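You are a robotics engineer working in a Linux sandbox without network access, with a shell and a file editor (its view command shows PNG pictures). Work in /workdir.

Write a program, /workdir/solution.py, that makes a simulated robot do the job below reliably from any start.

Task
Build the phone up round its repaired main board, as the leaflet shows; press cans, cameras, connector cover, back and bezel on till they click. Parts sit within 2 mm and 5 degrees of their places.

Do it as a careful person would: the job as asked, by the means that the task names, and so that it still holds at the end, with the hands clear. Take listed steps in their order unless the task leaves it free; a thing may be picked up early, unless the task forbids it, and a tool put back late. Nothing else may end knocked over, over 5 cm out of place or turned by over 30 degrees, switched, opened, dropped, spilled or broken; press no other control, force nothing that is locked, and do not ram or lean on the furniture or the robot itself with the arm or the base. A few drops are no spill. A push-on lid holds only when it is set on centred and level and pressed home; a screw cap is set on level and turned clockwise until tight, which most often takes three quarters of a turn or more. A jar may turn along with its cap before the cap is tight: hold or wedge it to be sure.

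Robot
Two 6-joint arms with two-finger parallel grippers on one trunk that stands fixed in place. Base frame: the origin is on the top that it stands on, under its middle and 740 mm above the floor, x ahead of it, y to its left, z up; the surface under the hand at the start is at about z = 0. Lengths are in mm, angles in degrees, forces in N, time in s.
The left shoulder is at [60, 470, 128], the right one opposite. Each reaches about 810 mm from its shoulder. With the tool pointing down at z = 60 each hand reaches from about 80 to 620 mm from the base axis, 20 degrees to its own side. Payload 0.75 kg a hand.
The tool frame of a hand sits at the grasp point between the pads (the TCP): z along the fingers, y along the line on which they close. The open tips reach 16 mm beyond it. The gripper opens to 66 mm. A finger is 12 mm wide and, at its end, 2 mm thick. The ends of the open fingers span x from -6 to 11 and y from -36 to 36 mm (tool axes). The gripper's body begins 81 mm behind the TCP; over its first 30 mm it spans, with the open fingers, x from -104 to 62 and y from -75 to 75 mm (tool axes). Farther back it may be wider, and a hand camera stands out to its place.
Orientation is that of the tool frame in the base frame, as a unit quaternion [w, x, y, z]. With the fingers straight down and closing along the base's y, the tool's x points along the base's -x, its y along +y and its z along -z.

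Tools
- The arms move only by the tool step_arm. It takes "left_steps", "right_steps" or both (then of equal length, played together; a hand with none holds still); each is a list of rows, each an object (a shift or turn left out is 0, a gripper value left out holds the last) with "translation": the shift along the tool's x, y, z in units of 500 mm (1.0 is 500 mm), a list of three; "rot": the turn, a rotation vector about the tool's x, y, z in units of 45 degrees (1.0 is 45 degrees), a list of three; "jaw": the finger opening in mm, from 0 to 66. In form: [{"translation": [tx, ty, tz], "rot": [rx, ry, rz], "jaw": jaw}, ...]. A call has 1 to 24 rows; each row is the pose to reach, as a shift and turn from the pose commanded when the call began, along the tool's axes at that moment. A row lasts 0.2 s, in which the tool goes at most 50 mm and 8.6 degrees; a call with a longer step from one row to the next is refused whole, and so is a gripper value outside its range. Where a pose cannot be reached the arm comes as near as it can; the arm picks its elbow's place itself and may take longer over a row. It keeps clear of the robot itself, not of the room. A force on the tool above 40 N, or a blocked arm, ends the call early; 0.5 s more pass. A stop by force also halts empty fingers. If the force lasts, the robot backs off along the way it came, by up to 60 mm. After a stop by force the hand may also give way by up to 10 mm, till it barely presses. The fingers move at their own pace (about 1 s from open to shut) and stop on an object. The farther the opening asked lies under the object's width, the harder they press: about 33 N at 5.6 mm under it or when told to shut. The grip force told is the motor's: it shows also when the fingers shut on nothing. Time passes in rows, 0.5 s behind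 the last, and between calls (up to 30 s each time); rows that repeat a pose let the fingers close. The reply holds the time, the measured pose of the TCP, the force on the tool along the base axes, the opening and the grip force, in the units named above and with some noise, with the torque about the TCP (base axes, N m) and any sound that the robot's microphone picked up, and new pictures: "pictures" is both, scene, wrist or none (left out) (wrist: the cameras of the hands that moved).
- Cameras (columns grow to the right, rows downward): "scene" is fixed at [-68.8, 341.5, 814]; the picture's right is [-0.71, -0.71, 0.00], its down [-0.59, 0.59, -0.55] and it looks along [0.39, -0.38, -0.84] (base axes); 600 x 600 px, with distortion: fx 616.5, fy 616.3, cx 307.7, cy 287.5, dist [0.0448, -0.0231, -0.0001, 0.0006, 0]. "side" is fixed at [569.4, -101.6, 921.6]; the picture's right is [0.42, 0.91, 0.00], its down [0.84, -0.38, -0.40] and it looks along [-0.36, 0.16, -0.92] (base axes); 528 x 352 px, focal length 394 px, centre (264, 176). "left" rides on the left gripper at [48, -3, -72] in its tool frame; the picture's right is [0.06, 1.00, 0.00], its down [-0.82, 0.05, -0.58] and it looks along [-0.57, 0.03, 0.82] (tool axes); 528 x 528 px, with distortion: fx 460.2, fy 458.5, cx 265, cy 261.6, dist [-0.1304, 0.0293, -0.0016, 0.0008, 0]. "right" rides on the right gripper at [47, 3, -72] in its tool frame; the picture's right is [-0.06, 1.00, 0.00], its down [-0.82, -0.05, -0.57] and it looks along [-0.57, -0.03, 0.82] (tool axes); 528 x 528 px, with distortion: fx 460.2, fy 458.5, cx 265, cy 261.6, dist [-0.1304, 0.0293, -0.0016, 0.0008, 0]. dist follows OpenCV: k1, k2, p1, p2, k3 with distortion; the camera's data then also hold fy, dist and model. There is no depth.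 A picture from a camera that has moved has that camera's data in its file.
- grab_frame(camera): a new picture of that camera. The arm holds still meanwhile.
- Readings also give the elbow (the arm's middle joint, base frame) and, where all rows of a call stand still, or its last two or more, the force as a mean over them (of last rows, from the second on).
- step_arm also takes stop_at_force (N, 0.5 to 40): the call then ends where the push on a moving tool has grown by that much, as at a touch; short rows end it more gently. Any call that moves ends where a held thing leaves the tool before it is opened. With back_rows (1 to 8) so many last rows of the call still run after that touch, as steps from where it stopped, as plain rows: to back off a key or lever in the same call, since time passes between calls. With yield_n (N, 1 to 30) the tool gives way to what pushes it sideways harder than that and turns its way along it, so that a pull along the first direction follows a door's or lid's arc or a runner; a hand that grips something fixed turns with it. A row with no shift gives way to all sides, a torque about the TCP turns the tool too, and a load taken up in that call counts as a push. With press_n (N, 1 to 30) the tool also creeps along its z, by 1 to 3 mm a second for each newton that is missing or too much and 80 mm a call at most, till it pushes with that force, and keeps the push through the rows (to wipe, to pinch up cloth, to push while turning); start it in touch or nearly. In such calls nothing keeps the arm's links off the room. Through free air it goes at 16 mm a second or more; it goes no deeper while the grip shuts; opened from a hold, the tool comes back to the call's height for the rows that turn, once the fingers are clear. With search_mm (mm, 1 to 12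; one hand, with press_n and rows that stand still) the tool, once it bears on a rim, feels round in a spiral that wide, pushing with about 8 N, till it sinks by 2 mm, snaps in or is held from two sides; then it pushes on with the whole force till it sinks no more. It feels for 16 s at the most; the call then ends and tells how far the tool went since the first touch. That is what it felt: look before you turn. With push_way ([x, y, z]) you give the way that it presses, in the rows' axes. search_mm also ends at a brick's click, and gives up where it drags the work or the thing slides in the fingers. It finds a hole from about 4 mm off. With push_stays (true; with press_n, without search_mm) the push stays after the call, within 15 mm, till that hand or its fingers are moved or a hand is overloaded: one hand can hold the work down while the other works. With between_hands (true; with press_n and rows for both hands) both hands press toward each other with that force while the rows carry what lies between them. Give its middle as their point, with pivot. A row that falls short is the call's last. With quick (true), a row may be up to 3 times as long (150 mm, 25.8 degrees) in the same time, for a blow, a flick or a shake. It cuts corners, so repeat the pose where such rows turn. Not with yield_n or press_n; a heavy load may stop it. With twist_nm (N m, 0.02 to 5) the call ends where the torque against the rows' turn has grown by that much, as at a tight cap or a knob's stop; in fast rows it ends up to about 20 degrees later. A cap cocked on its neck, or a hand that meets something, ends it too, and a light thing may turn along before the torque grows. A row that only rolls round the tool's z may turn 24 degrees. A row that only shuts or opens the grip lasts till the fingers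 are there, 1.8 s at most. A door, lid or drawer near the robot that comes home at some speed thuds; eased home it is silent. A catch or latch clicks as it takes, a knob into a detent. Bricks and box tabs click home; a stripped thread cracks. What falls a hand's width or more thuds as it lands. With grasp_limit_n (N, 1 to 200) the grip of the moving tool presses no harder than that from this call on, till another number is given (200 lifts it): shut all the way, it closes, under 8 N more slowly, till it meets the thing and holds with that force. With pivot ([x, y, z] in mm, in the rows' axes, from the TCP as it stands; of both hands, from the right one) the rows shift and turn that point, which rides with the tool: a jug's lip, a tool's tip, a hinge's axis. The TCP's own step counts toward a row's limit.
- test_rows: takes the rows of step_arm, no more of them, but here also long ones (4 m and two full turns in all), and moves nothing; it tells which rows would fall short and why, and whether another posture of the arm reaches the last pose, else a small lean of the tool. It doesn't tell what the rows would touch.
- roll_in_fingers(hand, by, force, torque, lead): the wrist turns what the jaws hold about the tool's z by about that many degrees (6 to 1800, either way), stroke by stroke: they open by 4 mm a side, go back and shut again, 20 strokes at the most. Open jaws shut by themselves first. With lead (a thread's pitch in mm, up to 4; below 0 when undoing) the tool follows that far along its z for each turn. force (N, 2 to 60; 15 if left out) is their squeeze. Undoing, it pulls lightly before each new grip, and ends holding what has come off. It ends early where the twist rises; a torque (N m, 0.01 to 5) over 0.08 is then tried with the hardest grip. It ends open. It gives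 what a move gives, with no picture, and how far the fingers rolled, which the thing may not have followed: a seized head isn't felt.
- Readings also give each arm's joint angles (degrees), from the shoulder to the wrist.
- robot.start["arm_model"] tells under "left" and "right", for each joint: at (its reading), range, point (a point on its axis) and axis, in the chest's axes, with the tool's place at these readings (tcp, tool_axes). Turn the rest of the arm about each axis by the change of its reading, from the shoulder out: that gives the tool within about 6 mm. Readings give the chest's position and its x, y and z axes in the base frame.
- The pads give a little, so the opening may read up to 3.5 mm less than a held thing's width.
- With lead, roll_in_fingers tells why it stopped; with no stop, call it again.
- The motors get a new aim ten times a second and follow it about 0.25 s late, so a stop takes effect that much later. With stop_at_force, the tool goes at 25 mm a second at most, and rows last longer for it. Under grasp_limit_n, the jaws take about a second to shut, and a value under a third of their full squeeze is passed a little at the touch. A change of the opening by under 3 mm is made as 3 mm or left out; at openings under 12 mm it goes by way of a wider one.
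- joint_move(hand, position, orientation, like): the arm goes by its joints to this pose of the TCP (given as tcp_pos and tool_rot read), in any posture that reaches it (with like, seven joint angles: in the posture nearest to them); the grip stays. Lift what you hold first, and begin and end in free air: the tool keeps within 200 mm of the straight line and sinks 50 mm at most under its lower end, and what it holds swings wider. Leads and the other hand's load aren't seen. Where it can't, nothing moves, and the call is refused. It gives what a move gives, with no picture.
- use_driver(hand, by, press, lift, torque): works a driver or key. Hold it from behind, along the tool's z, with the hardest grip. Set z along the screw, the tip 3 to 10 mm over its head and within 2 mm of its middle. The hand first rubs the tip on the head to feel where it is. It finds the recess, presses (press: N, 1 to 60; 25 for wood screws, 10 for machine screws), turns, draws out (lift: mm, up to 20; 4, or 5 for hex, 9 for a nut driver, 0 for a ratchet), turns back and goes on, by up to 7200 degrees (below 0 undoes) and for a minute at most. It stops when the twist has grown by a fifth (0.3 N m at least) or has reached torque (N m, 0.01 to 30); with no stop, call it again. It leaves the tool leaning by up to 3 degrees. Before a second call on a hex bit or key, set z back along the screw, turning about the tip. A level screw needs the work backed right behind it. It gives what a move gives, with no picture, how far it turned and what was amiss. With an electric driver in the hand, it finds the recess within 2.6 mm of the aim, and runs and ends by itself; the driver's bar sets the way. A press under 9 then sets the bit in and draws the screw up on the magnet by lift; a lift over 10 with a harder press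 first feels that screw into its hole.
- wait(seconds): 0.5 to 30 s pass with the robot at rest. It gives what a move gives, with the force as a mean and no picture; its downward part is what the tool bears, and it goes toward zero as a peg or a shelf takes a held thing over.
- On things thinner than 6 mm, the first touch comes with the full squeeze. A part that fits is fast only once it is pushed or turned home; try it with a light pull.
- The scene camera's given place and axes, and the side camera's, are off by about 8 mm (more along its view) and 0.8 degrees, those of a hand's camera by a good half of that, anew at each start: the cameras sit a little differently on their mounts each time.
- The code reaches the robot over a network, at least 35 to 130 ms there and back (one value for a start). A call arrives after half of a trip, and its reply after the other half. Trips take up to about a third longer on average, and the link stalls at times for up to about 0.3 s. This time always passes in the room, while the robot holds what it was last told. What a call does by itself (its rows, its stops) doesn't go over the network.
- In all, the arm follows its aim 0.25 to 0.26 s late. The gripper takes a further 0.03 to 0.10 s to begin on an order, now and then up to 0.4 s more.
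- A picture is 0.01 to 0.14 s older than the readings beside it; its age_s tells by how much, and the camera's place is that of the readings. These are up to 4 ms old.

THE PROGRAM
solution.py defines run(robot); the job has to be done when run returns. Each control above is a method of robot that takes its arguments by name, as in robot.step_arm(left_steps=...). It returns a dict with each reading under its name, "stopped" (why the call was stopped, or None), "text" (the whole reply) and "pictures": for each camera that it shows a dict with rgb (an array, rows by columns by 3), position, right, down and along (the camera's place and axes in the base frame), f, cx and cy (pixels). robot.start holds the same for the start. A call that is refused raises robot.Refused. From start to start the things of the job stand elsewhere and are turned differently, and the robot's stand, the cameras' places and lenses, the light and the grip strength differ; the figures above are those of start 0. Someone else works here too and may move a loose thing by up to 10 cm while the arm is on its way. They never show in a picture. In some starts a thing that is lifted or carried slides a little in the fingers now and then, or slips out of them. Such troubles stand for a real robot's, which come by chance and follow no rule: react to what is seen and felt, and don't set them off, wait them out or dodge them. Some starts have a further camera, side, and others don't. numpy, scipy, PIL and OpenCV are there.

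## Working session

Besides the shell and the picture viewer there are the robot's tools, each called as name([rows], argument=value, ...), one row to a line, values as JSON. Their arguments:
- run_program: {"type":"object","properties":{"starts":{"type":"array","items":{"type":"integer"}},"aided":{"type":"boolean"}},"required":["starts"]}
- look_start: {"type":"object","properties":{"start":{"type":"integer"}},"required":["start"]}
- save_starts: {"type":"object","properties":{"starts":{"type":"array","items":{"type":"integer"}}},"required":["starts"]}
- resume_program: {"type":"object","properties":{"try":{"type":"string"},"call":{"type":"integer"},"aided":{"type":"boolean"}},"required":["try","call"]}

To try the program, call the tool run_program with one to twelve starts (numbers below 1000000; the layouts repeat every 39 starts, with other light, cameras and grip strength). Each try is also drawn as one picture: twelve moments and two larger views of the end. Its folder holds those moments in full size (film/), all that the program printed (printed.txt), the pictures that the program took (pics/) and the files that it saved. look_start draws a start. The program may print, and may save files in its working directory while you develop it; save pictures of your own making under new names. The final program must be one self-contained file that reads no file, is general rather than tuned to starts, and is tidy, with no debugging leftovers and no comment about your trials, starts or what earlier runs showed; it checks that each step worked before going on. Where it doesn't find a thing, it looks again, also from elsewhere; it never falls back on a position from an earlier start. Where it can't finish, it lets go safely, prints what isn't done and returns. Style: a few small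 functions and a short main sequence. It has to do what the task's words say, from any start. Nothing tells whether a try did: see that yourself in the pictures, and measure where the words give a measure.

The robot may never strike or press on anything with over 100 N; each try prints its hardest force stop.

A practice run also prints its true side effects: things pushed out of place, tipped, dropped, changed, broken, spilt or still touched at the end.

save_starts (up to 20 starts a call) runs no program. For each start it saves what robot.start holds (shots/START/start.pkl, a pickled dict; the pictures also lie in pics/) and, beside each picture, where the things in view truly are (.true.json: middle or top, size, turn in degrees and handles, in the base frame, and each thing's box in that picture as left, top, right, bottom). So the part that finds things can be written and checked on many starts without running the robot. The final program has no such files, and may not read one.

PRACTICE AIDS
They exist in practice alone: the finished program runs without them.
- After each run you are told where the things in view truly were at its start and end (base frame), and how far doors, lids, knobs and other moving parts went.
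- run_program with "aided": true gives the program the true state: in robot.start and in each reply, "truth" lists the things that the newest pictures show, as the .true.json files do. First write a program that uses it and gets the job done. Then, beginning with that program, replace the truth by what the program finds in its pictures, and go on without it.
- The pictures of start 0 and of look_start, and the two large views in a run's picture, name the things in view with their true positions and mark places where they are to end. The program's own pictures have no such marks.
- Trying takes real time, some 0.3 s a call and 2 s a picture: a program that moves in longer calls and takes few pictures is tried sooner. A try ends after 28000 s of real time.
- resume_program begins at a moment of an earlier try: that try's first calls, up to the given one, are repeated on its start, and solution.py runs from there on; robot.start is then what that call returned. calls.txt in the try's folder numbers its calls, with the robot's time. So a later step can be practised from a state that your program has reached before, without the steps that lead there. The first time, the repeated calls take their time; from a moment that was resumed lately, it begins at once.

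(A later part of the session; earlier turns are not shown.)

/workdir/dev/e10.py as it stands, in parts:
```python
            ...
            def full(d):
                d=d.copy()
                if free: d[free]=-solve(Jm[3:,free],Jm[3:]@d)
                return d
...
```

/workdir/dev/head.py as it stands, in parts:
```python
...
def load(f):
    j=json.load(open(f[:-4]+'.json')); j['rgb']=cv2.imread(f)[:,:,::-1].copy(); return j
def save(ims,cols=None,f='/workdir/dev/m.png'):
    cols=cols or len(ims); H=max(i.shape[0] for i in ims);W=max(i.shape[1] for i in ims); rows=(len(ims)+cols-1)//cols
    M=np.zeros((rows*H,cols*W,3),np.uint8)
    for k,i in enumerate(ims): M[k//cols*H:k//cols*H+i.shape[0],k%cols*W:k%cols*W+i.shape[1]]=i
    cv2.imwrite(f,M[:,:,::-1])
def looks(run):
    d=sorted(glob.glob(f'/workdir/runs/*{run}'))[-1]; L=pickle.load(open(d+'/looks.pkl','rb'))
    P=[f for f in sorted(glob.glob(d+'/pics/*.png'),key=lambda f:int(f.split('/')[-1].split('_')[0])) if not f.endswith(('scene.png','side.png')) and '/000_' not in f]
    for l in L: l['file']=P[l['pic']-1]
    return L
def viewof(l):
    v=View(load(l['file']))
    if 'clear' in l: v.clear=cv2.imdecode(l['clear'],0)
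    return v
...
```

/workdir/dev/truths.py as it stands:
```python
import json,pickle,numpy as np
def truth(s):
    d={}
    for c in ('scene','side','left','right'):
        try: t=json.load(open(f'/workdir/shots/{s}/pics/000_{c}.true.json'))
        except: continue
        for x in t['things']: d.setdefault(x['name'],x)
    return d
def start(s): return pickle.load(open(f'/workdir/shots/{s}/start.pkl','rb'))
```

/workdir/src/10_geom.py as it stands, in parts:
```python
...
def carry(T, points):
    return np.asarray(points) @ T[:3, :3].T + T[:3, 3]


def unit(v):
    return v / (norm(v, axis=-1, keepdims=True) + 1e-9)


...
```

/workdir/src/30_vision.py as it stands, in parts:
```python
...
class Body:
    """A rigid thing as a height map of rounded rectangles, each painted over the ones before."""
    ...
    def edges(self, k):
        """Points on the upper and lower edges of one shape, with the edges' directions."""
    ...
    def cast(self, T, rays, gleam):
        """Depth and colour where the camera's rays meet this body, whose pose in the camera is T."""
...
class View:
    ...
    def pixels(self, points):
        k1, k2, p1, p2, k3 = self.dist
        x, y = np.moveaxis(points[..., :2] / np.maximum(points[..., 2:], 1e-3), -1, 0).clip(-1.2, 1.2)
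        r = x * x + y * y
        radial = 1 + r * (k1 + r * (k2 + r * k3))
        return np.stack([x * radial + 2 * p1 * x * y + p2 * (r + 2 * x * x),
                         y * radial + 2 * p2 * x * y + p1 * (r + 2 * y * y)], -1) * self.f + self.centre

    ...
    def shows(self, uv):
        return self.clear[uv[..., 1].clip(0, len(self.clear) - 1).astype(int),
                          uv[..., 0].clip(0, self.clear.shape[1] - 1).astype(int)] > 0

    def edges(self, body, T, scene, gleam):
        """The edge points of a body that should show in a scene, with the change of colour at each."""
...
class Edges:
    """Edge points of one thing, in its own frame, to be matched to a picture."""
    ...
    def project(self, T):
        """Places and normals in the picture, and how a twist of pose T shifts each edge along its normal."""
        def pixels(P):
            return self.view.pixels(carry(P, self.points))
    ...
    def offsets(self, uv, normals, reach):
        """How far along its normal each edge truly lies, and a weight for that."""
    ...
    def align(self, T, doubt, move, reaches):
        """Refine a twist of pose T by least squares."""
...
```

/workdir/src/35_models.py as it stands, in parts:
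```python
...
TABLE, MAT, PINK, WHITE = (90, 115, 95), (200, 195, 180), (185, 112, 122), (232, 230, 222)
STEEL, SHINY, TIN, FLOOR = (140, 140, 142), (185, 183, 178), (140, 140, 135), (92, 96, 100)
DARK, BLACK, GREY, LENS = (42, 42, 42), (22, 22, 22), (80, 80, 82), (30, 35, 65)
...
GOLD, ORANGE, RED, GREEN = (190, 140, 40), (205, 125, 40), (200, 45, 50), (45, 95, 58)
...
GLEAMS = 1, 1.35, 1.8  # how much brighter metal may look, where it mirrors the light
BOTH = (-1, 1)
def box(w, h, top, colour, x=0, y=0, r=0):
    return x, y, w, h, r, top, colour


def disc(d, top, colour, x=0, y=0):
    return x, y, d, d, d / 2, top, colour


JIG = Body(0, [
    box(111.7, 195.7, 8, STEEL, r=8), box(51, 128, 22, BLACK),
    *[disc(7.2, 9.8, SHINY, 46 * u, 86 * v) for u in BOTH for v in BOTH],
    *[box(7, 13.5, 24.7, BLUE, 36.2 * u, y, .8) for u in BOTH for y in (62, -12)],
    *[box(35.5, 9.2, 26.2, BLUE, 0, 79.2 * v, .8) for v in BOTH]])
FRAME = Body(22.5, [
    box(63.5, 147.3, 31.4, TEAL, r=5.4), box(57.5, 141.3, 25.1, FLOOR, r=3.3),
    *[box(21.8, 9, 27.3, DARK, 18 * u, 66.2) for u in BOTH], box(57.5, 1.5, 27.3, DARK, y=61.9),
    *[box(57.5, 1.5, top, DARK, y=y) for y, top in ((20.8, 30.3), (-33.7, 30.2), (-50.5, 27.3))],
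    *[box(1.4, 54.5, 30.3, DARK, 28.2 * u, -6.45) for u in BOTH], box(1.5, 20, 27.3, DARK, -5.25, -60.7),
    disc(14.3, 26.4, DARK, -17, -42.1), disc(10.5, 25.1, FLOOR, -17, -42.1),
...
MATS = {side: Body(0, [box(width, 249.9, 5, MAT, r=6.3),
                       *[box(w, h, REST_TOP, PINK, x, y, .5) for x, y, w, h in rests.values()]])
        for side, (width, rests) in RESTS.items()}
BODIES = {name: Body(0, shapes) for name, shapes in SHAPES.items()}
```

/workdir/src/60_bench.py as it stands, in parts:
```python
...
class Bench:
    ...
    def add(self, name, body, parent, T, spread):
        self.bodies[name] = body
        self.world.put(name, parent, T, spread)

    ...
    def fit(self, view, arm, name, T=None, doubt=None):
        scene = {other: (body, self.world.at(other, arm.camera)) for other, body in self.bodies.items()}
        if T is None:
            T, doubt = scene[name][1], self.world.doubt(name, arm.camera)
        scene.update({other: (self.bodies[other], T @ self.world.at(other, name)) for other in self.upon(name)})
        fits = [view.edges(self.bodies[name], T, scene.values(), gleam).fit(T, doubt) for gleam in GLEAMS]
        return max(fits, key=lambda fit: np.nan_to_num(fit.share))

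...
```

```bash
cd /workdir
grep -n "charging board" runs/026_start7/full.txt | cut -c1-170; grep -n "charging board" runs/026_start10/full.txt | tail -4 | cut -c1-170;  grep -n "charging board" runs/026_start3/full.txt | tail -4 | cut -c1-170; grep -h "placed\|pressed" runs/026_start{7,10,3}/full.txt | cut -c1-170
```

```text
545:== kept charging board at t= 749.6
548:  v092 charging board   n 316 share 0.85 [-0.01 -0.    0.01 -0.01 -0.01 -0.07] sd [1.66 1.66 0.16 2.92] 0.4s g0
551:  v093 charging board   n 293 share 0.83 [ 0.07  0.05 -0.02 -0.02  0.05  0.06] sd [0.12 0.09 0.16 0.27] 0.0s g0
555:  v094 charging board   n 293 share 0.75 [ 0.05 -0.06  0.03 -0.01  0.05 -0.03] sd [0.11 0.08 0.14 0.18] 0.0s g0
556:  v094 charging board   n 293 share 0.76 [ 0.14 -0.09 -0.01 -0.05  0.09 -0.01] sd [2.5  2.5  0.17 5.  ] 0.5s g0
560:  v095 charging board   n 203 share 0.79 [ 0.16  0.8  -0.01 -0.04  0.2   0.22] sd [0.61 0.6  0.15 1.51] 0.1s g0
561:  v095 charging board   n 203 share 0.79 [ 0.17  0.82 -0.02 -0.02  0.21  0.27] sd [2.57 2.57 0.18 5.22] 0.6s g0
564:  v096 charging board   n 201 share 0.82 [-0.    0.02  0.   -0.03  0.16  0.02] sd [0.13 0.11 0.16 0.39] 0.0s g0
565:  ok held charging board 17.9 [ 0.31 -0.04 -0.86] tilt 4
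569:  v097 charging board   n 201 share 0.73 [-0.01  0.01  0.01 -0.05  0.01  0.02] sd [0.09 0.04 0.14 0.19] 0.0s g0
570:  v097 charging board   n 201 share 0.76 [-0.3  -0.09  0.48  0.41  0.51  0.32] sd [1.5  1.5  1.51 3.01] 0.4s g0
574:  v098 charging board   n 201 share 0.74 [-0.01  0.    0.01 -0.03  0.   -0.  ] sd [0.08 0.03 0.13 0.15] 0.0s g0
575:  v098 charging board   n 201 share 0.74 [-0.15  0.01  0.24 -0.16  0.21 -0.11] sd [1.5  1.5  1.51 3.  ] 0.5s g0
580:  v099 charging board   n 201 share 0.58 [-0.    0.    0.   -0.01  0.02 -0.01] sd [0.08 0.03 0.13 0.13] 0.0s g0
581:  v099 charging board   n 201 share 0.59 [-0.21 -0.03  0.35 -0.13  0.38 -0.37] sd [1.5  1.5  1.51 3.  ] 0.4s g0
586:  v100 charging board   n 201 share 0.46 [ 0.    0.    0.   -0.03  0.   -0.01] sd [0.07 0.03 0.12 0.12] 0.0s g0
587:  v100 charging board   n 212 share 0.56 [-0.21 -0.09  0.65 -0.65 -1.11 -0.51] sd [1.5  1.5  1.51 3.  ] 0.5s g2
592:  v101 charging board   n 295 share 0.48 [ 0.17 -0.21 -0.13  0.07  0.34 -0.15] sd [0.71 0.7  0.72 2.  ] 0.2s g1
593:  v101 charging board   n 295 share 0.50 [ 0.15 -0.1  -0.12  0.22  0.26  0.31] sd [2.6  2.6  0.73 5.39] 0.6s g1
594:  ok placed charging board drop 8.1 [-0.01  0.01 -0.06  0.3   0.22 -0.19] True [ 0.17 -0.21 -0.12  0.07  0.34 -0.15]
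579:  v099 charging board   n 223 share 0.48 [-0.05 -0.04  0.23 -0.22 -1.32 -0.43] sd [1.5  1.5  1.51 3.  ] 0.4s g1
584:  v100 charging board   n 285 share 0.45 [ 0.   -0.01 -0.18 -0.22  0.19 -0.45] sd [0.71 0.7  0.72 2.  ] 0.2s g2
585:  v100 charging board   n 285 share 0.44 [ 0.   -0.03 -0.17 -0.22  0.2  -0.53] sd [2.6  2.6  0.73 5.39] 0.5s g2
586:BAD placed charging board drop 7.7 [ 0.06 -0.06 -0.25  0.3   0.14 -0.02] False [ 0.  0.  0.  0.  0. -0.]
580:  v100 charging board   n 214 share 0.45 [-0.07  0.06  0.04  0.36 -1.02 -0.56] sd [1.5 1.5 1.5 3. ] 0.4s g1
585:  v101 charging board   n 305 share 0.43 [-0.33  0.06 -0.28  0.25 -0.    0.41] sd [0.71 0.7  0.73 2.  ] 0.2s g1
586:  v101 charging board   n 305 share 0.41 [-0.37 -0.1  -0.19 -0.12  0.13 -0.16] sd [2.6  2.6  0.74 5.39] 0.6s g1
587:BAD placed charging board drop 8.0 [ 0.09 -0.16 -0.18  0.13  0.09 -0.11] False [-0. -0.  0. -0. -0.  0.]
  ok placed main board drop 6.6 [ 0.03 -0.13 -0.18  0.17  0.14 -0.13] True [ 0.18 -0.11 -0.37 -0.31  0.08 -0.74]
  ok placed large can drop 1.2 [ 0.16 -0.14 -0.3  -0.01  0.24 -0.12] True [-0.04  0.18  0.14  0.19  0.36  0.  ]
  ok pressed large can 14 True [-0.62 -0.1   0.37  0.55  0.89  0.15]
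  ok placed small can drop 1.2 [ 0.13 -0.05 -0.3  -0.02  0.3  -0.16] True [ 0.1   0.73  0.21 -0.04  0.12  0.14]
  ok pressed small can 10 True [ 0.    0.44 -0.54 -0.05  0.31  0.41]
  ok placed large camera drop 1.2 [ 0.11 -0.08 -0.16  0.19  0.28  0.13] True [ 0.03  0.1  -0.06  0.04  0.46 -0.23]
  ok pressed large camera 10 True [-0.16  0.24 -0.94  0.2   0.55 -0.43]
  ok placed small camera drop 1.2 [ 0.1  -0.1   0.05  0.06  0.16 -0.08] True [ 0.38  0.13  0.26  0.16  0.21 -0.47]
  ok pressed small camera 10 True [ 0.02  0.01 -0.39  0.23  0.13 -0.5 ]
  ok placed connector cover drop 1.2 [ 0.01  0.19 -0.44 -0.18 -0.03 -0.19] True [-0.1   0.07  0.49  0.01  0.29 -0.1 ]
  ok pressed connector cover 26 True [-0.01 -0.19 -0.4   0.03  0.32 -0.28]
  ok placed coin motor drop 4.3 [ 0.01 -0.05  0.12  0.31  0.09  0.14] True [-0.18 -0.15 -0.11 -0.01  0.14  0.01]
  ok placed earpiece drop 1.7 [-0.2  -0.07 -0.3   0.31 -0.29  0.14] True [ 0.06 -0.21 -0.18 -0.19  0.06  0.44]
  ok placed charging board drop 8.1 [-0.01  0.01 -0.06  0.3   0.22 -0.19] True [ 0.17 -0.21 -0.12  0.07  0.34 -0.15]
  ok placed loudspeaker drop 4.4 [-0.2   0.1   0.1   0.19 -0.01  0.11] True [-0.07 -0.18 -0.1   0.05 -0.35 -0.53]
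  ok placed battery drop 3.5 [ 0.1   0.13  0.04 -0.56  0.12  0.14] True [-0.06 -0.07 -0.33 -0.09  0.69 -0.08]
  ok placed coil plate drop 2.8 [-0.03  0.04  0.18 -0.32  0.07 -0.12] True [-0.03  0.21 -0.05  0.25 -0.24 -0.98]
  ok placed back drop 1.4 [ 0.19  0.03 -0.21 -0.39  0.37  0.02] True [ 0.09 -0.02  0.75  0.04  0.15 -0.05]
  ok pressed back 22 True [ 0.04 -0.16 -0.09  0.02  0.2   0.02]
  ok placed bezel drop 1.2 [ 0.08  0.13  0.12 -0.38  0.21 -0.05] True [ 0.02  0.18  0.57  0.89  0.18 -0.32]
  ok pressed bezel 14 True [ 0.02  0.18  0.1   1.01  0.25 -0.37]
  ok placed main board drop 6.5 [-0.01  0.24 -0.3   0.13  0.09 -0.06] True [ 0.14 -0.19 -0.02 -0.08 -0.2   0.12]
  ok placed large can drop 1.2 [-0.16  0.06 -0.16 -0.11 -0.14  0.49] True [ 0.17  0.31  0.34  0.05 -0.36  0.25]
  ok pressed large can 14 True [-0.31  0.19 -0.17  0.05 -0.17  0.17]
  ok placed small can drop 1.2 [-0.19  0.09  0.1   0.91  0.12  0.27] True [ 0.11 -0.26  0.1   0.19 -0.05 -0.42]
  ok pressed small can 14 True [-0.17 -0.4  -0.26  0.14 -0.31 -0.33]
  ok placed large camera drop 1.2 [ 0.13 -0.07  0.2   0.13  0.26  0.01] True [ 0.13 -0.23 -0.1   0.18  0.49 -0.6 ]
  ok pressed large camera 14 True [ 0.08  0.1  -0.53  0.16  0.75 -0.68]
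  ok placed small camera drop 1.2 [ 0.12 -0.16  0.1   0.17  0.14  0.06] True [ 0.15  0.01 -0.1   0.04  0.23  0.21]
  ok pressed small camera 14 True [ 0.08  0.15 -0.64  0.1   0.37 -0.26]
  ok placed connector cover drop 3.7 [ 0.04 -0.06 -0.38  0.16  0.19 -0.  ] True [ 0.24  0.56  0.25 -0.1   0.4  -1.45]
  ok pressed connector cover 18 True [ 0.02  0.42 -0.02 -0.1   0.4  -1.05]
  ok placed coin motor drop 4.2 [-0.04  0.04  0.23  0.14  0.04  0.04] True [-0.06 -0.04 -0.04  0.12 -0.09 -0.03]
  ok placed earpiece drop 2.8 [0.04 0.   0.29 0.29 0.18 0.1 ] True [ 0.06 -0.45 -0.22 -0.26  0.07 -0.17]
BAD placed charging board drop 7.7 [ 0.06 -0.06 -0.25  0.3   0.14 -0.02] False [ 0.  0.  0.  0.  0. -0.]
  ok placed loudspeaker drop 4.3 [ 0.01  0.17 -0.14  0.55  0.19 -0.  ] True [ 0.07  0.13 -0.17 -0.14  0.16 -0.12]
  ok placed battery drop 3.6 [-0.19  0.06 -0.36 -0.38  0.13 -0.1 ] True [-0.02  0.19 -0.1   0.15  0.54 -0.01]
  ok placed coil plate drop 2.8 [ 0.12 -0.17  0.02 -0.35  0.1   0.17] True [-0.13  0.08 -0.15 -0.04 -0.16  0.35]
  ok placed back drop 1.3 [-0.09  0.06 -0.39 -0.27  0.04 -0.29] True [ 0.19 -0.37  0.72  0.14  0.22  0.08]
  ok pressed back 18 True [ 0.11 -0.64 -0.24  0.16  0.26 -0.11]
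  ok placed bezel drop 1.2 [-0.01  0.07  0.05 -0.38  0.   -0.1 ] True [ 0.03  0.48  0.67  0.76 -0.22 -0.13]
  ok pressed bezel 10 True [ 0.09  0.37 -0.1   0.69 -0.24 -0.73]
  ok placed main board drop 6.3 [ 0.13 -0.05 -0.02  0.27  0.09 -0.13] True [-0.38  0.12 -0.2  -0.03 -0.25 -0.01]
  ok placed large can drop 1.2 [ 0.18  0.11 -0.25  0.13  0.44  0.  ] True [ 0.1  -0.2   0.17  0.16  0.01 -0.05]
  ok pressed large can 18 True [-0.35  0.06 -0.12  0.16  0.3   0.02]
  ok placed small can drop 1.6 [ 0.21  0.12  0.07 -4.97  0.08 -0.03] True [ 0.26 -0.7   0.3   0.54 -0.69 -1.86]
  ok pressed small can 14 True [-0.11 -0.46 -0.4   0.46 -0.76 -2.09]
  ok placed large camera drop 1.2 [0.02 0.02 0.14 0.1  0.06 0.08] True [ 0.36  0.12  0.13 -0.11  0.37  0.47]
  ok pressed large camera 14 True [ 0.15  0.1  -0.65 -0.07  0.46  0.82]
  ok placed small camera drop 1.2 [-0.02  0.11 -0.19  0.19  0.11  0.04] True [ 0.07 -0.06 -0.02 -0.02  0.28  0.15]
  ok pressed small camera 10 True [-0.08  0.08 -0.57  0.01  0.32  0.25]
  ok placed connector cover drop 1.2 [ 0.05  0.05 -0.37  0.32  3.8   0.31] True [-0.21  0.27  0.47  0.01  0.13 -0.04]
  ok pressed connector cover 14 True [-0.03  0.44  0.44 -0.06  0.16  0.06]
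  ok placed coin motor drop 3.8 [ 0.11  0.04 -0.27  0.54  0.09  0.23] True [-0.33  0.08 -0.17  0.16 -0.13 -0.03]
  ok placed earpiece drop 2.6 [ 0.27  0.17 -0.02  0.58 -0.51  0.46] True [-0.1   0.1  -0.   -0.57  0.01  0.09]
BAD placed charging board drop 8.0 [ 0.09 -0.16 -0.18  0.13  0.09 -0.11] False [-0. -0.  0. -0. -0.  0.]
  ok placed loudspeaker drop 4.3 [-0.01  0.14  0.32  0.25  0.02 -0.01] True [-0.13 -0.15 -0.12  0.02 -0.22  0.06]
  ok placed battery drop 3.7 [-0.05  0.07 -0.14 -0.4   0.38  0.22] True [ 0.05  0.32 -0.01  0.07  0.3   0.12]
  ok placed coil plate drop 2.8 [ 0.01  0.16 -0.08 -0.33  0.42 -0.21] True [ 0.11 -0.69 -0.21 -0.03 -0.19  1.09]
  ok placed back drop 1.5 [ 0.26  0.1  -0.14 -0.52  0.2   0.14] True [ 0.05 -0.09  0.66  0.09  0.01 -0.08]
  ok pressed back 22 True [-0.03 -0.42 -0.34  0.05  0.05 -0.1 ]
  ok placed bezel drop 1.2 [-0.18 -0.12 -0.36 -0.8   0.51 -0.11] True [ 0.43  0.41  0.79  0.97 -0.15  0.07]
  ok pressed bezel 14 True [ 0.15  0.25  0.14  1.01 -0.27  0.07]
```

```bash
cd /workdir; cat dev/show.py; python dev/show.py 026_start3 2 130 130 400 400 2.2 97 101 
```

```text
#!/usr/bin/env python3
# usage: show.py dir cols x0 y0 x1 y1 scale n n n ...   (crop in 528-px rotated coords)
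import sys,cv2,numpy as np,glob
d=sys.argv[1]; 
if not d.startswith('/'): d=sorted(glob.glob(f'/workdir/runs/*{d}'))[-1]
cols=int(sys.argv[2]); x0,y0,x1,y1=[int(x)*2 for x in sys.argv[3:7]]; sc=float(sys.argv[7]); ims=[]
for n in sys.argv[8:]:
    f=glob.glob(f'{d}/**/v{int(n):03d}.jpg',recursive=True)[0]
    im=cv2.resize(cv2.imread(f)[y0:y1,x0:x1],None,fx=sc/2,fy=sc/2,interpolation=cv2.INTER_AREA if sc<2 else cv2.INTER_CUBIC); cv2.putText(im,n,(3,16),0,.55,(0,0,255),2); ims.append(im)
while len(ims)%cols: ims.append(ims[0]*0)
cv2.imwrite('/workdir/dev/m.png',np.vstack([np.hstack(ims[k:k+cols]) for k in range(0,len(ims),cols)]))
```

View /workdir/dev/m.png

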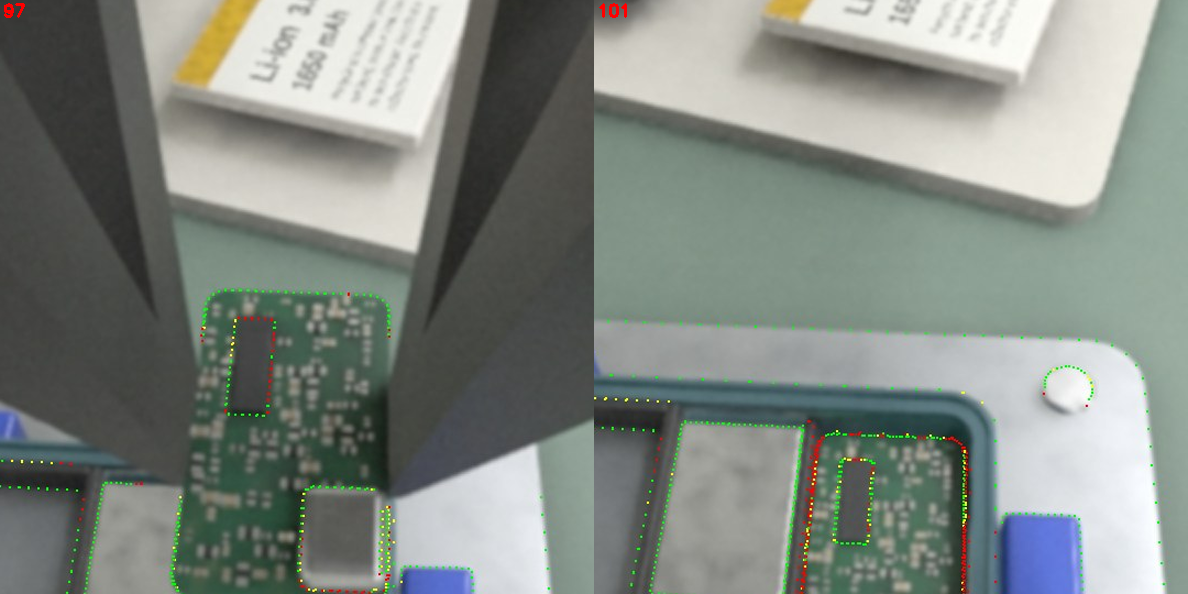

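```bash
cd /workdir; cat > dev/t.py <<'E'
exec(open('/workdir/dev/head.py').read())
ALL=dict(jig=JIG,frame=FRAME,**{s+' mat':m for s,m in MATS.items()},**BODIES)
def edges2(self, body, T, scene, gleam, mode):
    points, tangents = carry(T, body.points), body.tangents @ T[:3, :3].T
    shown = self.shows(self.pixels(points))
    points, aside = points[shown], self.aside(points[shown], tangents[shown])
    ds=[1.3,-1.3,mode[1],-mode[1]]
    rays = np.vstack([points + d * aside for d in ds]) / np.tile(points[:, 2:], (4, 1))
    depth, colour = np.full(len(rays), np.inf), np.tile(np.array(TABLE, float), (len(rays), 1))
    for other, P in scene:
        d, c = other.cast(P, rays, gleam)
        colour[d < depth], depth = c[d < depth], np.minimum(d, depth)
    ahead, behind, a2, b2 = colour.reshape(4, -1, 3)
    ok=np.ones(len(ahead),bool)
    if mode[0]=='avg': ahead,behind=(ahead+a2)/2,(behind+b2)/2
    if mode[0]=='agree': ok=((ahead-behind)*unit(a2-b2)).sum(1)>.5*norm(ahead-behind,axis=1)
    contrast = norm(unit(ahead) - unit(behind), axis=1) + np.abs(np.log(ahead.sum(1) / behind.sum(1)))
    good = ok & (norm(ahead - behind, axis=1) > 22) & (contrast > .25)
    good &= np.abs(depth.reshape(4, -1)[:2].min(0) - points[:, 2]) < 1 + points[:, 2] / 150
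    return Edges(self, T, points[good], aside[good], (ahead - behind)[good])
MODES=[('same',1.3),('avg',2.6),('agree',2.6),('agree',3.5)]
from collections import defaultdict
R=defaultdict(list)
for run in '026_start3','026_start7','026_start10':
    L=[l for l in looks(run) if 'doubt' in l]; seen=set()
    for k,l in enumerate(L):
        key=(l['no'],l['name'])
        if key in seen: continue
        seen.add(key)
        inphone=norm((inv(l['scene']['frame'])@l['pose'])[:2,3])<80 and l['opening']>60
        if l['name'] in BODIES and not inphone and k%5: continue
        if l['name'] not in BODIES and k%15: continue
        if l['name'] in('main board',) and k%3: continue
        v=viewof(l); sc=[(ALL[n],T) for n,T in l['scene'].items()]; T=l['scene'][l['name']]; out=[]
        if norm((T-l['pose'])[:3,3])>4: continue
        for m in MODES:
            fs=[(lambda e:(e.fit(T,l['doubt']),len(e.points)))(edges2(v,ALL[l['name']],T,sc,g,m)) for g in GLEAMS]
            f,n=max(fs,key=lambda f:np.nan_to_num(f[0].share)); out+=[f.share,n,norm((f.pose-l['pose'])[:3,3])]
        R[l['name'],inphone and l['name'] in BODIES].append(out)
for k in sorted(R):
    a=np.array(R[k]); print('%-18s %d n=%2d'%(*k,len(a)),' | '.join('%.2f/%.2f %4d %.2f'%(np.nanmean(a[:,3*i]),np.nanmin(a[:,3*i]),a[:,3*i+1].mean(),a[:,3*i+2].max()) for i in range(4)))
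E
time python dev/t.py
```

```text
SIM carrier        0 n= 8 0.86/0.71  164 0.00 | 0.85/0.71  168 0.00 | 0.86/0.71  164 0.00 | 0.86/0.71  164 0.00
SIM carrier        1 n= 2 nan/nan    0 0.00 | nan/nan    0 0.00 | nan/nan    0 0.00 | nan/nan    0 0.00
back               0 n=10 0.85/0.58  125 0.00 | 0.81/0.58  140 0.01 | 0.86/0.58  120 0.01 | 0.86/0.57  115 0.01
back               1 n=12 0.90/0.82  149 0.00 | 0.89/0.78  152 0.24 | 0.90/0.83  146 0.11 | 0.90/0.82  140 0.34
battery            0 n= 9 0.88/0.78  103 0.00 | 0.88/0.80  107 0.35 | 0.88/0.77   91 0.04 | 0.88/0.77   91 0.04
battery            1 n= 6 0.88/0.85   83 0.00 | 0.60/0.01  106 0.31 | 0.97/0.96   64 0.17 | 0.97/0.96   63 0.17
bezel              0 n= 2 0.95/0.93  292 0.00 | 0.94/0.93  294 0.01 | 0.95/0.93  292 0.00 | 0.95/0.93  292 0.00
bezel              1 n= 6 0.86/0.83  291 0.01 | 0.83/0.81  304 0.04 | 0.86/0.83  291 0.01 | 0.86/0.83  291 0.01
charging board     0 n= 5 0.82/0.79  251 0.00 | 0.75/0.70  281 0.05 | 0.82/0.79  250 0.00 | 0.82/0.78  242 0.04
charging board     1 n= 3 0.45/0.43  295 0.00 | 0.46/0.44  295 0.21 | 0.49/0.47  250 0.20 | 0.50/0.47  246 0.23
coil plate         0 n= 7 0.90/0.88  381 0.00 | 0.80/0.74  456 0.02 | 0.90/0.88  381 0.00 | 0.90/0.88  381 0.00
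coil plate         1 n= 3 0.85/0.81  284 0.00 | 0.85/0.81  284 0.01 | 0.97/0.96  220 0.03 | 0.97/0.96  220 0.03
coin motor         0 n= 6 0.71/0.60   53 0.00 | 0.71/0.62   53 0.01 | 0.71/0.62   53 0.01 | 0.71/0.64   52 0.00
coin motor         1 n= 3 0.74/0.72   94 0.00 | 0.73/0.72   94 0.02 | 0.74/0.72   94 0.00 | 0.74/0.72   94 0.00
connector cover    0 n= 5 0.76/0.60   59 0.00 | 0.80/0.69   56 0.00 | 0.79/0.69   51 0.01 | 0.84/0.69   45 0.01
connector cover    1 n= 6 0.80/0.63   66 0.00 | 0.76/0.54   71 0.52 | 0.80/0.63   66 0.00 | 0.80/0.63   66 0.02
earpiece           0 n= 7 0.86/0.64   67 0.00 | 0.87/0.64   65 0.01 | 0.86/0.64   67 0.00 | 0.88/0.76   61 0.01
earpiece           1 n= 3 0.93/0.90   76 0.00 | 0.93/0.90   76 0.01 | 0.93/0.90   76 0.00 | 0.93/0.90   76 0.00
frame              0 n=22 0.62/0.42  302 0.00 | 0.60/0.43  341 0.24 | 0.63/0.42  286 0.03 | 0.64/0.45  272 0.05
jig                0 n=19 0.84/0.54  116 0.00 | 0.81/0.56  125 0.03 | 0.85/0.56  105 0.04 | 0.85/0.56  103 0.04
large camera       0 n= 4 0.80/0.65   92 0.00 | 0.79/0.65   95 0.01 | 0.80/0.65   92 0.00 | 0.80/0.66   91 0.02
large camera       1 n= 6 0.60/0.52  114 0.00 | 0.64/0.55   98 0.75 | 0.67/0.56   92 0.75 | 0.72/0.64   82 0.70
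large can          0 n= 5 0.56/0.44  141 0.00 | 0.56/0.44  141 0.00 | 0.56/0.44  141 0.00 | 0.54/0.41  134 0.01
large can          1 n= 6 0.61/0.53  178 0.00 | 0.61/0.52  178 0.02 | 0.61/0.53  178 0.00 | 0.60/0.53  175 0.06
left mat           0 n=10 0.73/0.62  234 0.01 | 0.73/0.62  233 0.01 | 0.73/0.62  231 0.02 | 0.73/0.62  231 0.02
loudspeaker        0 n= 8 0.90/0.81  191 0.00 | 0.90/0.81  192 0.00 | 0.90/0.81  190 0.00 | 0.90/0.81  190 0.00
loudspeaker        1 n= 3 0.78/0.73  180 0.00 | 0.69/0.65  202 0.01 | 0.78/0.74  179 0.00 | 0.78/0.74  179 0.00
main board         0 n= 9 0.69/0.34  581 0.00 | 0.66/0.35  634 0.03 | 0.70/0.34  570 0.02 | 0.70/0.34  549 0.02
main board         1 n=13 0.75/0.67  546 0.00 | 0.71/0.64  593 0.03 | 0.77/0.67  509 0.07 | 0.76/0.67  411 0.12
right mat          0 n= 7 0.87/0.63   82 0.01 | 0.86/0.61   83 0.01 | 0.87/0.63   82 0.01 | 0.87/0.63   82 0.01
small camera       0 n= 4 0.81/0.63  104 0.00 | 0.80/0.62  110 0.00 | 0.81/0.64  103 0.00 | 0.81/0.64  101 0.01
small camera       1 n= 6 0.68/0.62  132 0.00 | 0.70/0.61  132 0.03 | 0.73/0.61  113 0.15 | 0.74/0.69  105 0.16
small can          0 n= 7 0.70/0.55   61 0.00 | 0.70/0.55   62 0.01 | 0.70/0.55   61 0.00 | 0.69/0.53   57 0.01
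small can          1 n= 6 0.59/0.53   98 0.00 | 0.59/0.53   98 0.01 | 0.59/0.53   98 0.00 | 0.59/0.53   96 0.82/workdir/dev/t.py:41: RuntimeWarning: Mean of empty slice
  a=np.array(R[k]); print('%-18s %d n=%2d'%(*k,len(a)),' | '.join('%.2f/%.2f %4d %.2f'%(np.nanmean(a[:,3*i]),np.nanmin(a[:,3*i]),a[:,3*i+1].mean(),a[:,3*i+2].max()) for i in range(4)))
/workdir/dev/t.py:41: RuntimeWarning: All-NaN slice encountered
  a=np.array(R[k]); print('%-18s %d n=%2d'%(*k,len(a)),' | '.join('%.2f/%.2f %4d %.2f'%(np.nanmean(a[:,3*i]),np.nanmin(a[:,3*i]),a[:,3*i+1].mean(),a[:,3*i+2].max()) for i in range(4)))

real	1m41.850s
user	1m38.054s
sys	0m2.184s
```

```bash
cd /workdir; cat > dev/t.py <<'E'
exec(open('/workdir/dev/head.py').read())
ims=[]
for name in 'large can','small can','coin motor','charging board','connector cover':
  for run in '026_start3','026_start7':
    L=[l for l in looks(run) if l['name']==name and 'doubt' in l]
    for l in (L[1],[x for x in L if x['opening']>60 and norm((inv(x['scene']['frame'])@x['pose'])[:2,3])<80][0]):
        v=viewof(l); ALL=dict(jig=JIG,frame=FRAME,**{s+' mat':m for s,m in MATS.items()},**BODIES)
        l['scene'][name]=l['pose']
        sc=[(ALL[n],T) for n,T in l['scene'].items()]; e=v.edges(BODIES[name],l['pose'],sc,1)
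        uv,n,_=e.project(l['pose']); d,w=e.offsets(uv,n,2.5)
        c=uv.mean(0); r=int(np.abs(uv-c).max()+8); s=150/r
        M=np.array([[s,0,150-s*c[0]],[0,s,150-s*c[1]]]); im=cv2.warpAffine(load(l['file'])['rgb'],M,(300,300),flags=cv2.INTER_CUBIC)
        im=(255*(im/255.)**.7).astype(np.uint8)
        for p,dd,ww in zip(uv,d,w):
            q=(M@np.r_[p,1]).round().astype(int); col=(0,255,0) if ww>.1 and abs(dd)<.6 else (255,255,0) if ww>.1 and abs(dd)<1.2 else (255,0,0)
            cv2.rectangle(im,tuple(q),tuple(q+1),col,-1)
        ims.append(im[::-1,::-1])
save(ims,4)
E
python dev/t.py
```

```text
(no output)
```

View /workdir/dev/m.png

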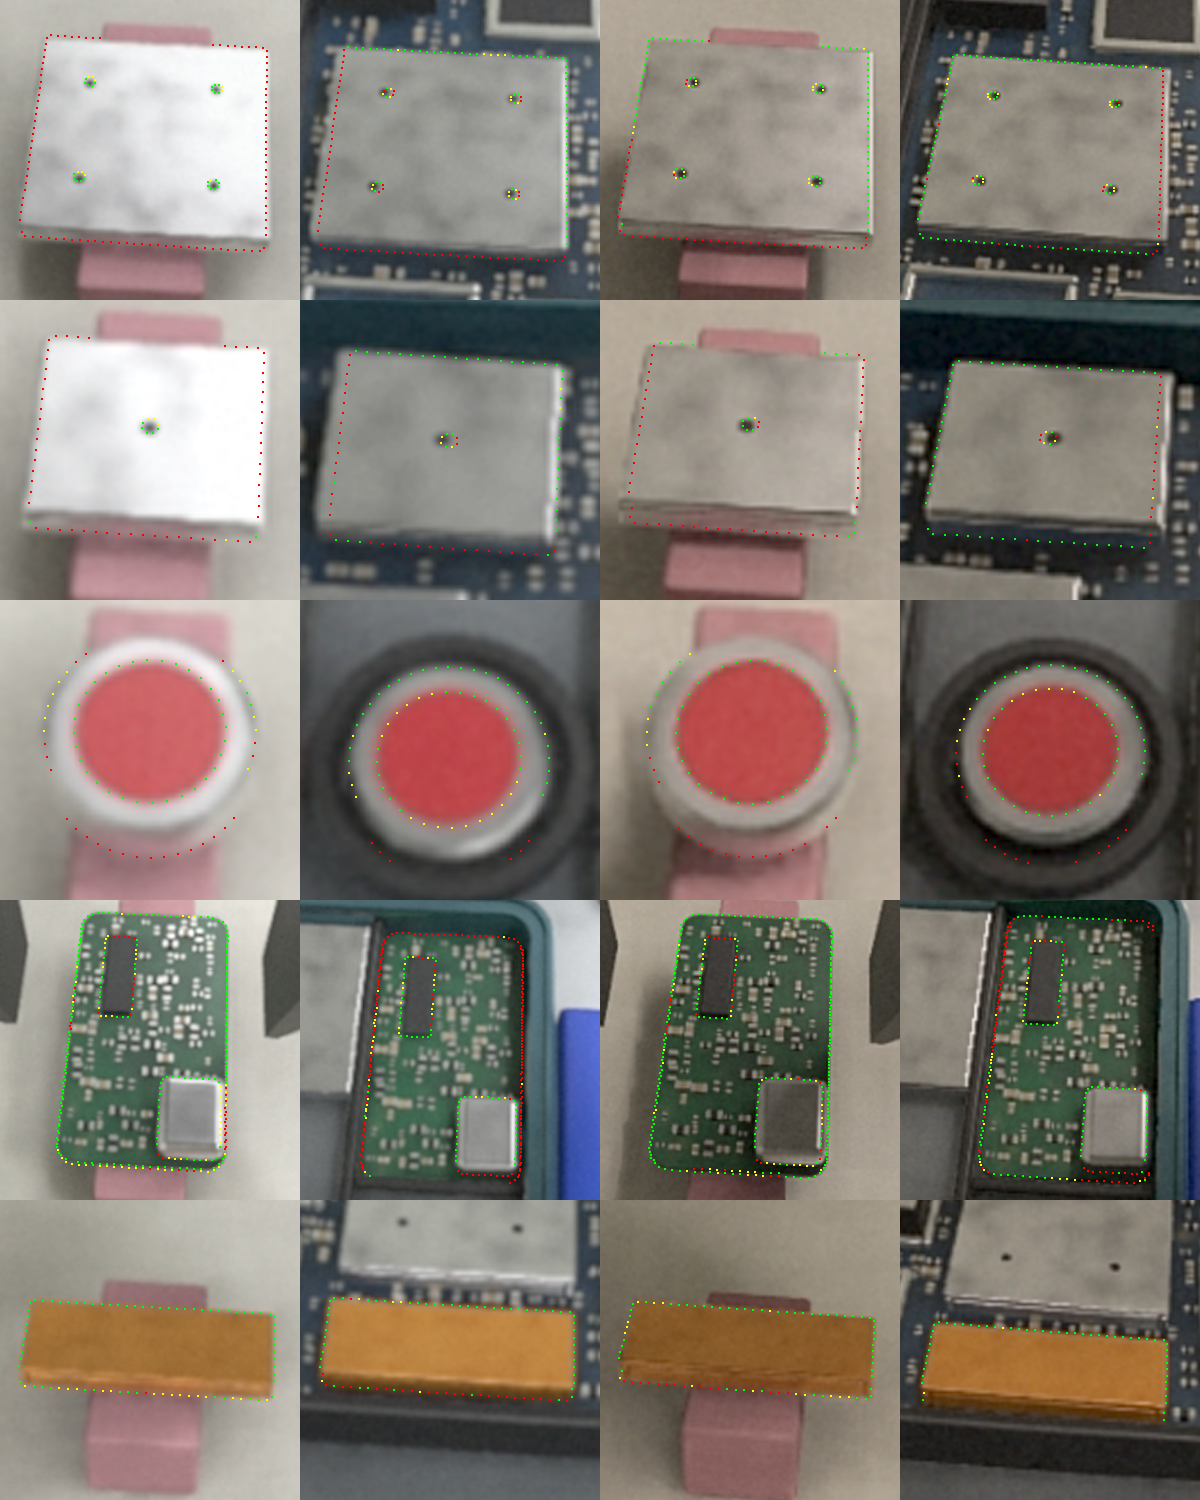

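```bash
cd /workdir; cat > dev/t.py <<'E'
exec(open('/workdir/dev/head.py').read())
for t in truth(3): print(t['name'],t.get('size'),end='; ')
print()
ALL=dict(jig=JIG,frame=FRAME,**{s+' mat':m for s,m in MATS.items()},**BODIES)
RUNS=['026_start%d'%k for k in (3,7,10,14,19,31)]
LL={r:[l for l in looks(r) if 'doubt' in l] for r in RUNS}
def sel(name):
    out=[]
    for r in RUNS:
        L=[l for l in LL[r] if l['name']==name]
        if len(L)<3: continue
        ph=[x for x in L if x['opening']>60 and norm((inv(x['scene']['frame'])@x['pose'])[:2,3])<80]
        out+=[(l,viewof(l)) for l in [L[1]]+ph[:1]]
    return out
def score(name,S,body):
    o=[]
    for l,v in S:
        sc=[(body,l['pose']) if n==name else (ALL[n],T) for n,T in l['scene'].items()]
        d=np.diag(np.square([.25,.25,.15,.3,.3,.7]))
        o.append(np.nanmax([v.edges(body,l['pose'],sc,g).align(l['pose'],d,np.zeros(6),(4,3,2,2)).share for g in GLEAMS]))
    return np.array(o)
def tryall(name,variants):
    S=sel(name); print(name)
    for tag,body in variants:
        o=score(name,S,body); print('  ',tag,'%.3f'%o.mean(),o)
holes=[disc(1, 2.4, DARK, 5 * u, 6 * v) for u in BOTH for v in BOTH]
tryall('large can',[((w,h,b),Body(b,[box(w,h,2.4,TIN),*holes])) for w,h,b in [(19.9,21.4,0),(19.9,22,0),(19.9,22,2.1),(20.3,22,2.1),(19.9,22.3,2.1),(20.3,22.3,2.1),(20.3,22.3,1.7),(20.6,22.3,2.1)]])
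tryall('small can',[((w,h,b),Body(b,[box(w,h,2.4,TIN),disc(1,2.4,DARK)])) for w,h,b in [(11.8,13.3,0),(11.8,14,0),(11.8,14,2.1),(12.2,14,2.1),(11.8,14.3,2.1),(12.2,14.3,2.1),(12.2,14.3,1.7),(12.5,14.3,2.1)]])
tryall('coin motor',[((w,h,b),Body(b,[disc(w,3.5,TIN),disc(h,3.6,RED)])) for w,h,b in [(9.9,7.1,0),(9.9,7.1,3.2),(9.5,7.1,3.2),(9.5,7.3,3.2),(9.2,7.3,3.2),(9.5,7.3,2.7)]])
tryall('earpiece',[((w,h,b),Body(b,[box(w,h,3.8,SHINY),box(9.5,3.5,3.9,DARK)])) for w,h,b in [(12.7,6.8,0),(12.7,6.8,3.5),(12.4,6.8,3.5),(13,6.8,3.5),(12.7,6.5,3.5),(12.7,7.1,3.5)]])
tryall('connector cover',[((w,h,b),Body(b,[box(w,h,2.2,ORANGE)])) for w,h,b in [(20,6.9,0),(20,6.9,.5),(20,6.9,1),(20,7.2,.5),(20.3,6.9,.5)]])
tryall('charging board',[((w,h,y,c),Body(0,[box(w,h,.9,c,r=2.2),box(8.5, 6.8, 3.5, SHINY, -11, -5.2, 1),box(11.1, 4, 1.2, DARK, 7, y)])) for w,h,y,c in [(32.5,18.7,4.1,GREEN),(32.5,18.7,3.9,GREEN),(32.5,18.7,4.3,GREEN),(32.5,18.7,4.1,(70,115,80)),(32.5,18.7,4.1,(85,130,95))]])
E
time python dev/t.py
```

```text
Traceback (most recent call last):
  File "/workdir/dev/t.py", line 2, in <module>
    for t in truth(3): print(t['name'],t.get('size'),end='; ')
                             ~^^^^^^^^
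TypeError: string indices must be integers, not 'str'

real	0m0.840s
user	0m0.631s
sys	0m0.066s
```

```bash
cd /workdir; sed -i 's/^for t in truth(3): print.*/for k,t in truth(3).items(): print(k,t.get("size"),end="; ")/' dev/t.py; time python dev/t.py
```

```text
repaired main board [57.0, 38.0, 5.0]; phone earpiece [13.0, 7.0, 4.0]; coin motor [10.0, 10.0, 4.0]; loudspeaker box [22.0, 19.0, 5.0]; small charging board [32.0, 19.0, 4.0]; flat phone battery [54.0, 52.0, 4.0]; charging coil plate [54.0, 52.0, 1.0]; sim card carrier [25.0, 15.0, 3.0]; large shield can [20.0, 22.0, 2.0]; small shield can [12.0, 14.0, 2.0]; connector cover [20.0, 7.0, 2.0]; large camera [12.0, 12.0, 5.0]; small camera [10.0, 10.0, 4.0]; teal phone back [60.0, 144.0, 2.0]; camera bezel [17.0, 33.0, 2.0]; open phone frame [64.0, 148.0, 10.0]; 
large can
   (19.9, 21.4, 0) 0.616 [0.69 0.54 0.58 0.73 0.56 0.52 0.61 0.73 0.59 0.66 0.59 0.58]
   (19.9, 22, 0) 0.657 [0.62 0.71 0.55 0.9  0.43 0.68 0.47 0.91 0.56 0.82 0.47 0.76]
   (19.9, 22, 2.1) 0.802 [0.86 0.87 0.79 0.93 0.58 0.82 0.64 0.92 0.77 0.91 0.62 0.91]
   (20.3, 22, 2.1) 0.714 [0.64 0.78 0.58 0.89 0.53 0.8  0.58 0.89 0.59 0.84 0.59 0.86]
   (19.9, 22.3, 2.1) 0.783 [0.86 0.91 0.8  0.91 0.53 0.84 0.63 0.85 0.76 0.89 0.56 0.86]
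   (20.3, 22.3, 2.1) 0.704 [0.64 0.82 0.59 0.86 0.53 0.82 0.57 0.8  0.57 0.8  0.59 0.84]
   (20.3, 22.3, 1.7) 0.700 [0.55 0.87 0.53 0.85 0.59 0.81 0.48 0.84 0.53 0.84 0.63 0.86]
   (20.6, 22.3, 2.1) 0.662 [0.52 0.81 0.52 0.67 0.62 0.75 0.55 0.75 0.56 0.75 0.65 0.78]
small can
   (11.8, 13.3, 0) 0.625 [0.67 0.58 0.58 0.77 0.59 0.52 0.59 0.73 0.54 0.72 0.52 0.69]
   (11.8, 14, 0) 0.679 [0.67 0.74 0.53 0.94 0.48 0.65 0.44 0.94 0.5  0.89 0.51 0.83]
   (11.8, 14, 2.1) 0.760 [0.91 0.89 0.72 0.97 0.31 0.77 0.58 0.96 0.67 0.95 0.47 0.91]
   (12.2, 14, 2.1) 0.674 [0.6  0.81 0.55 0.9  0.29 0.78 0.56 0.94 0.55 0.91 0.35 0.85]
   (11.8, 14.3, 2.1) 0.738 [0.91 0.91 0.7  0.86 0.34 0.87 0.58 0.8  0.66 0.87 0.47 0.89]
   (12.2, 14.3, 2.1) 0.654 [0.59 0.83 0.59 0.8  0.32 0.87 0.47 0.76 0.61 0.84 0.32 0.84]
   (12.2, 14.3, 1.7) 0.630 [0.54 0.8  0.62 0.79 0.35 0.86 0.47 0.68 0.51 0.87 0.3  0.76]
   (12.5, 14.3, 2.1) 0.621 [0.48 0.76 0.58 0.79 0.3  0.87 0.41 0.72 0.55 0.81 0.37 0.82]
coin motor
   (9.9, 7.1, 0) 0.712 [0.58 0.79 0.72 0.78 0.67 0.74 0.65 0.74 0.64 0.75 0.66 0.81]
   (9.9, 7.1, 3.2) 0.847 [0.77 0.86 0.86 0.87 0.75 0.88 0.89 0.83 0.89 0.85 0.85 0.87]
   (9.5, 7.1, 3.2) 0.851 [0.95 0.82 0.94 0.84 0.83 0.8  0.81 0.82 0.89 0.83 0.85 0.84]
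   (9.5, 7.3, 3.2) 0.818 [0.87 0.76 0.91 0.83 0.77 0.75 0.81 0.8  0.9  0.82 0.8  0.8 ]
   (9.2, 7.3, 3.2) 0.773 [0.92 0.67 0.93 0.78 0.79 0.65 0.77 0.73 0.82 0.72 0.79 0.7 ]
   (9.5, 7.3, 2.7) 0.759 [0.8  0.72 0.8  0.8  0.73 0.73 0.69 0.78 0.78 0.78 0.75 0.75]
earpiece
   (12.7, 6.8, 0) 0.871 [0.78 0.93 0.81 0.95 0.85 0.9  0.79 0.95 0.78 0.96]
   (12.7, 6.8, 3.5) 0.790 [0.74 0.8  0.75 0.82 0.84 0.78 0.76 0.79 0.81 0.81]
   (12.4, 6.8, 3.5) 0.756 [0.75 0.74 0.75 0.76 0.84 0.71 0.75 0.74 0.79 0.73]
   (13, 6.8, 3.5) 0.782 [0.75 0.78 0.73 0.79 0.84 0.82 0.75 0.76 0.79 0.79]
   (12.7, 6.5, 3.5) 0.788 [0.78 0.78 0.82 0.78 0.76 0.74 0.8  0.82 0.82 0.78]
   (12.7, 7.1, 3.5) 0.833 [0.76 0.83 0.83 0.87 0.9  0.83 0.84 0.81 0.81 0.84]
connector cover
   (20, 6.9, 0) 0.818 [0.92 0.66 0.77 0.95 0.93 0.75 0.84 0.89 0.9  0.35 0.95 0.9 ]
   (20, 6.9, 0.5) 0.754 [0.91 0.65 0.81 0.68 0.83 0.78 0.78 0.88 0.87 0.4  0.82 0.65]
   (20, 6.9, 1) 0.662 [0.68 0.66 0.62 0.76 0.7  0.85 0.6  0.72 0.64 0.41 0.66 0.65]
   (20, 7.2, 0.5) 0.809 [0.94 0.69 0.83 0.92 0.92 0.68 0.86 0.87 0.93 0.36 0.95 0.75]
   (20.3, 6.9, 0.5) 0.709 [0.8  0.62 0.69 0.66 0.74 0.84 0.66 0.94 0.8  0.4  0.73 0.63]
charging board
   (32.5, 18.7, 4.1, (45, 95, 58)) 0.635 [0.81 0.39 0.83 0.56 0.8  0.44 0.79 0.46 0.86 0.39 0.8  0.49]
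   (32.5, 18.7, 3.9, (45, 95, 58)) 0.630 [0.8  0.35 0.82 0.54 0.82 0.42 0.79 0.47 0.87 0.37 0.8  0.49]
   (32.5, 18.7, 4.3, (45, 95, 58)) 0.624 [0.78 0.42 0.81 0.53 0.78 0.44 0.78 0.44 0.84 0.4  0.81 0.47]
   (32.5, 18.7, 4.1, (70, 115, 80)) 0.638 [0.81 0.4  0.83 0.58 0.8  0.44 0.79 0.48 0.86 0.37 0.8  0.49]
   (32.5, 18.7, 4.1, (85, 130, 95)) 0.688 [0.81 0.51 0.83 0.67 0.8  0.57 0.79 0.57 0.86 0.51 0.8  0.54]
real	0m13.684s
user	0m12.560s
sys	0m0.223s
```

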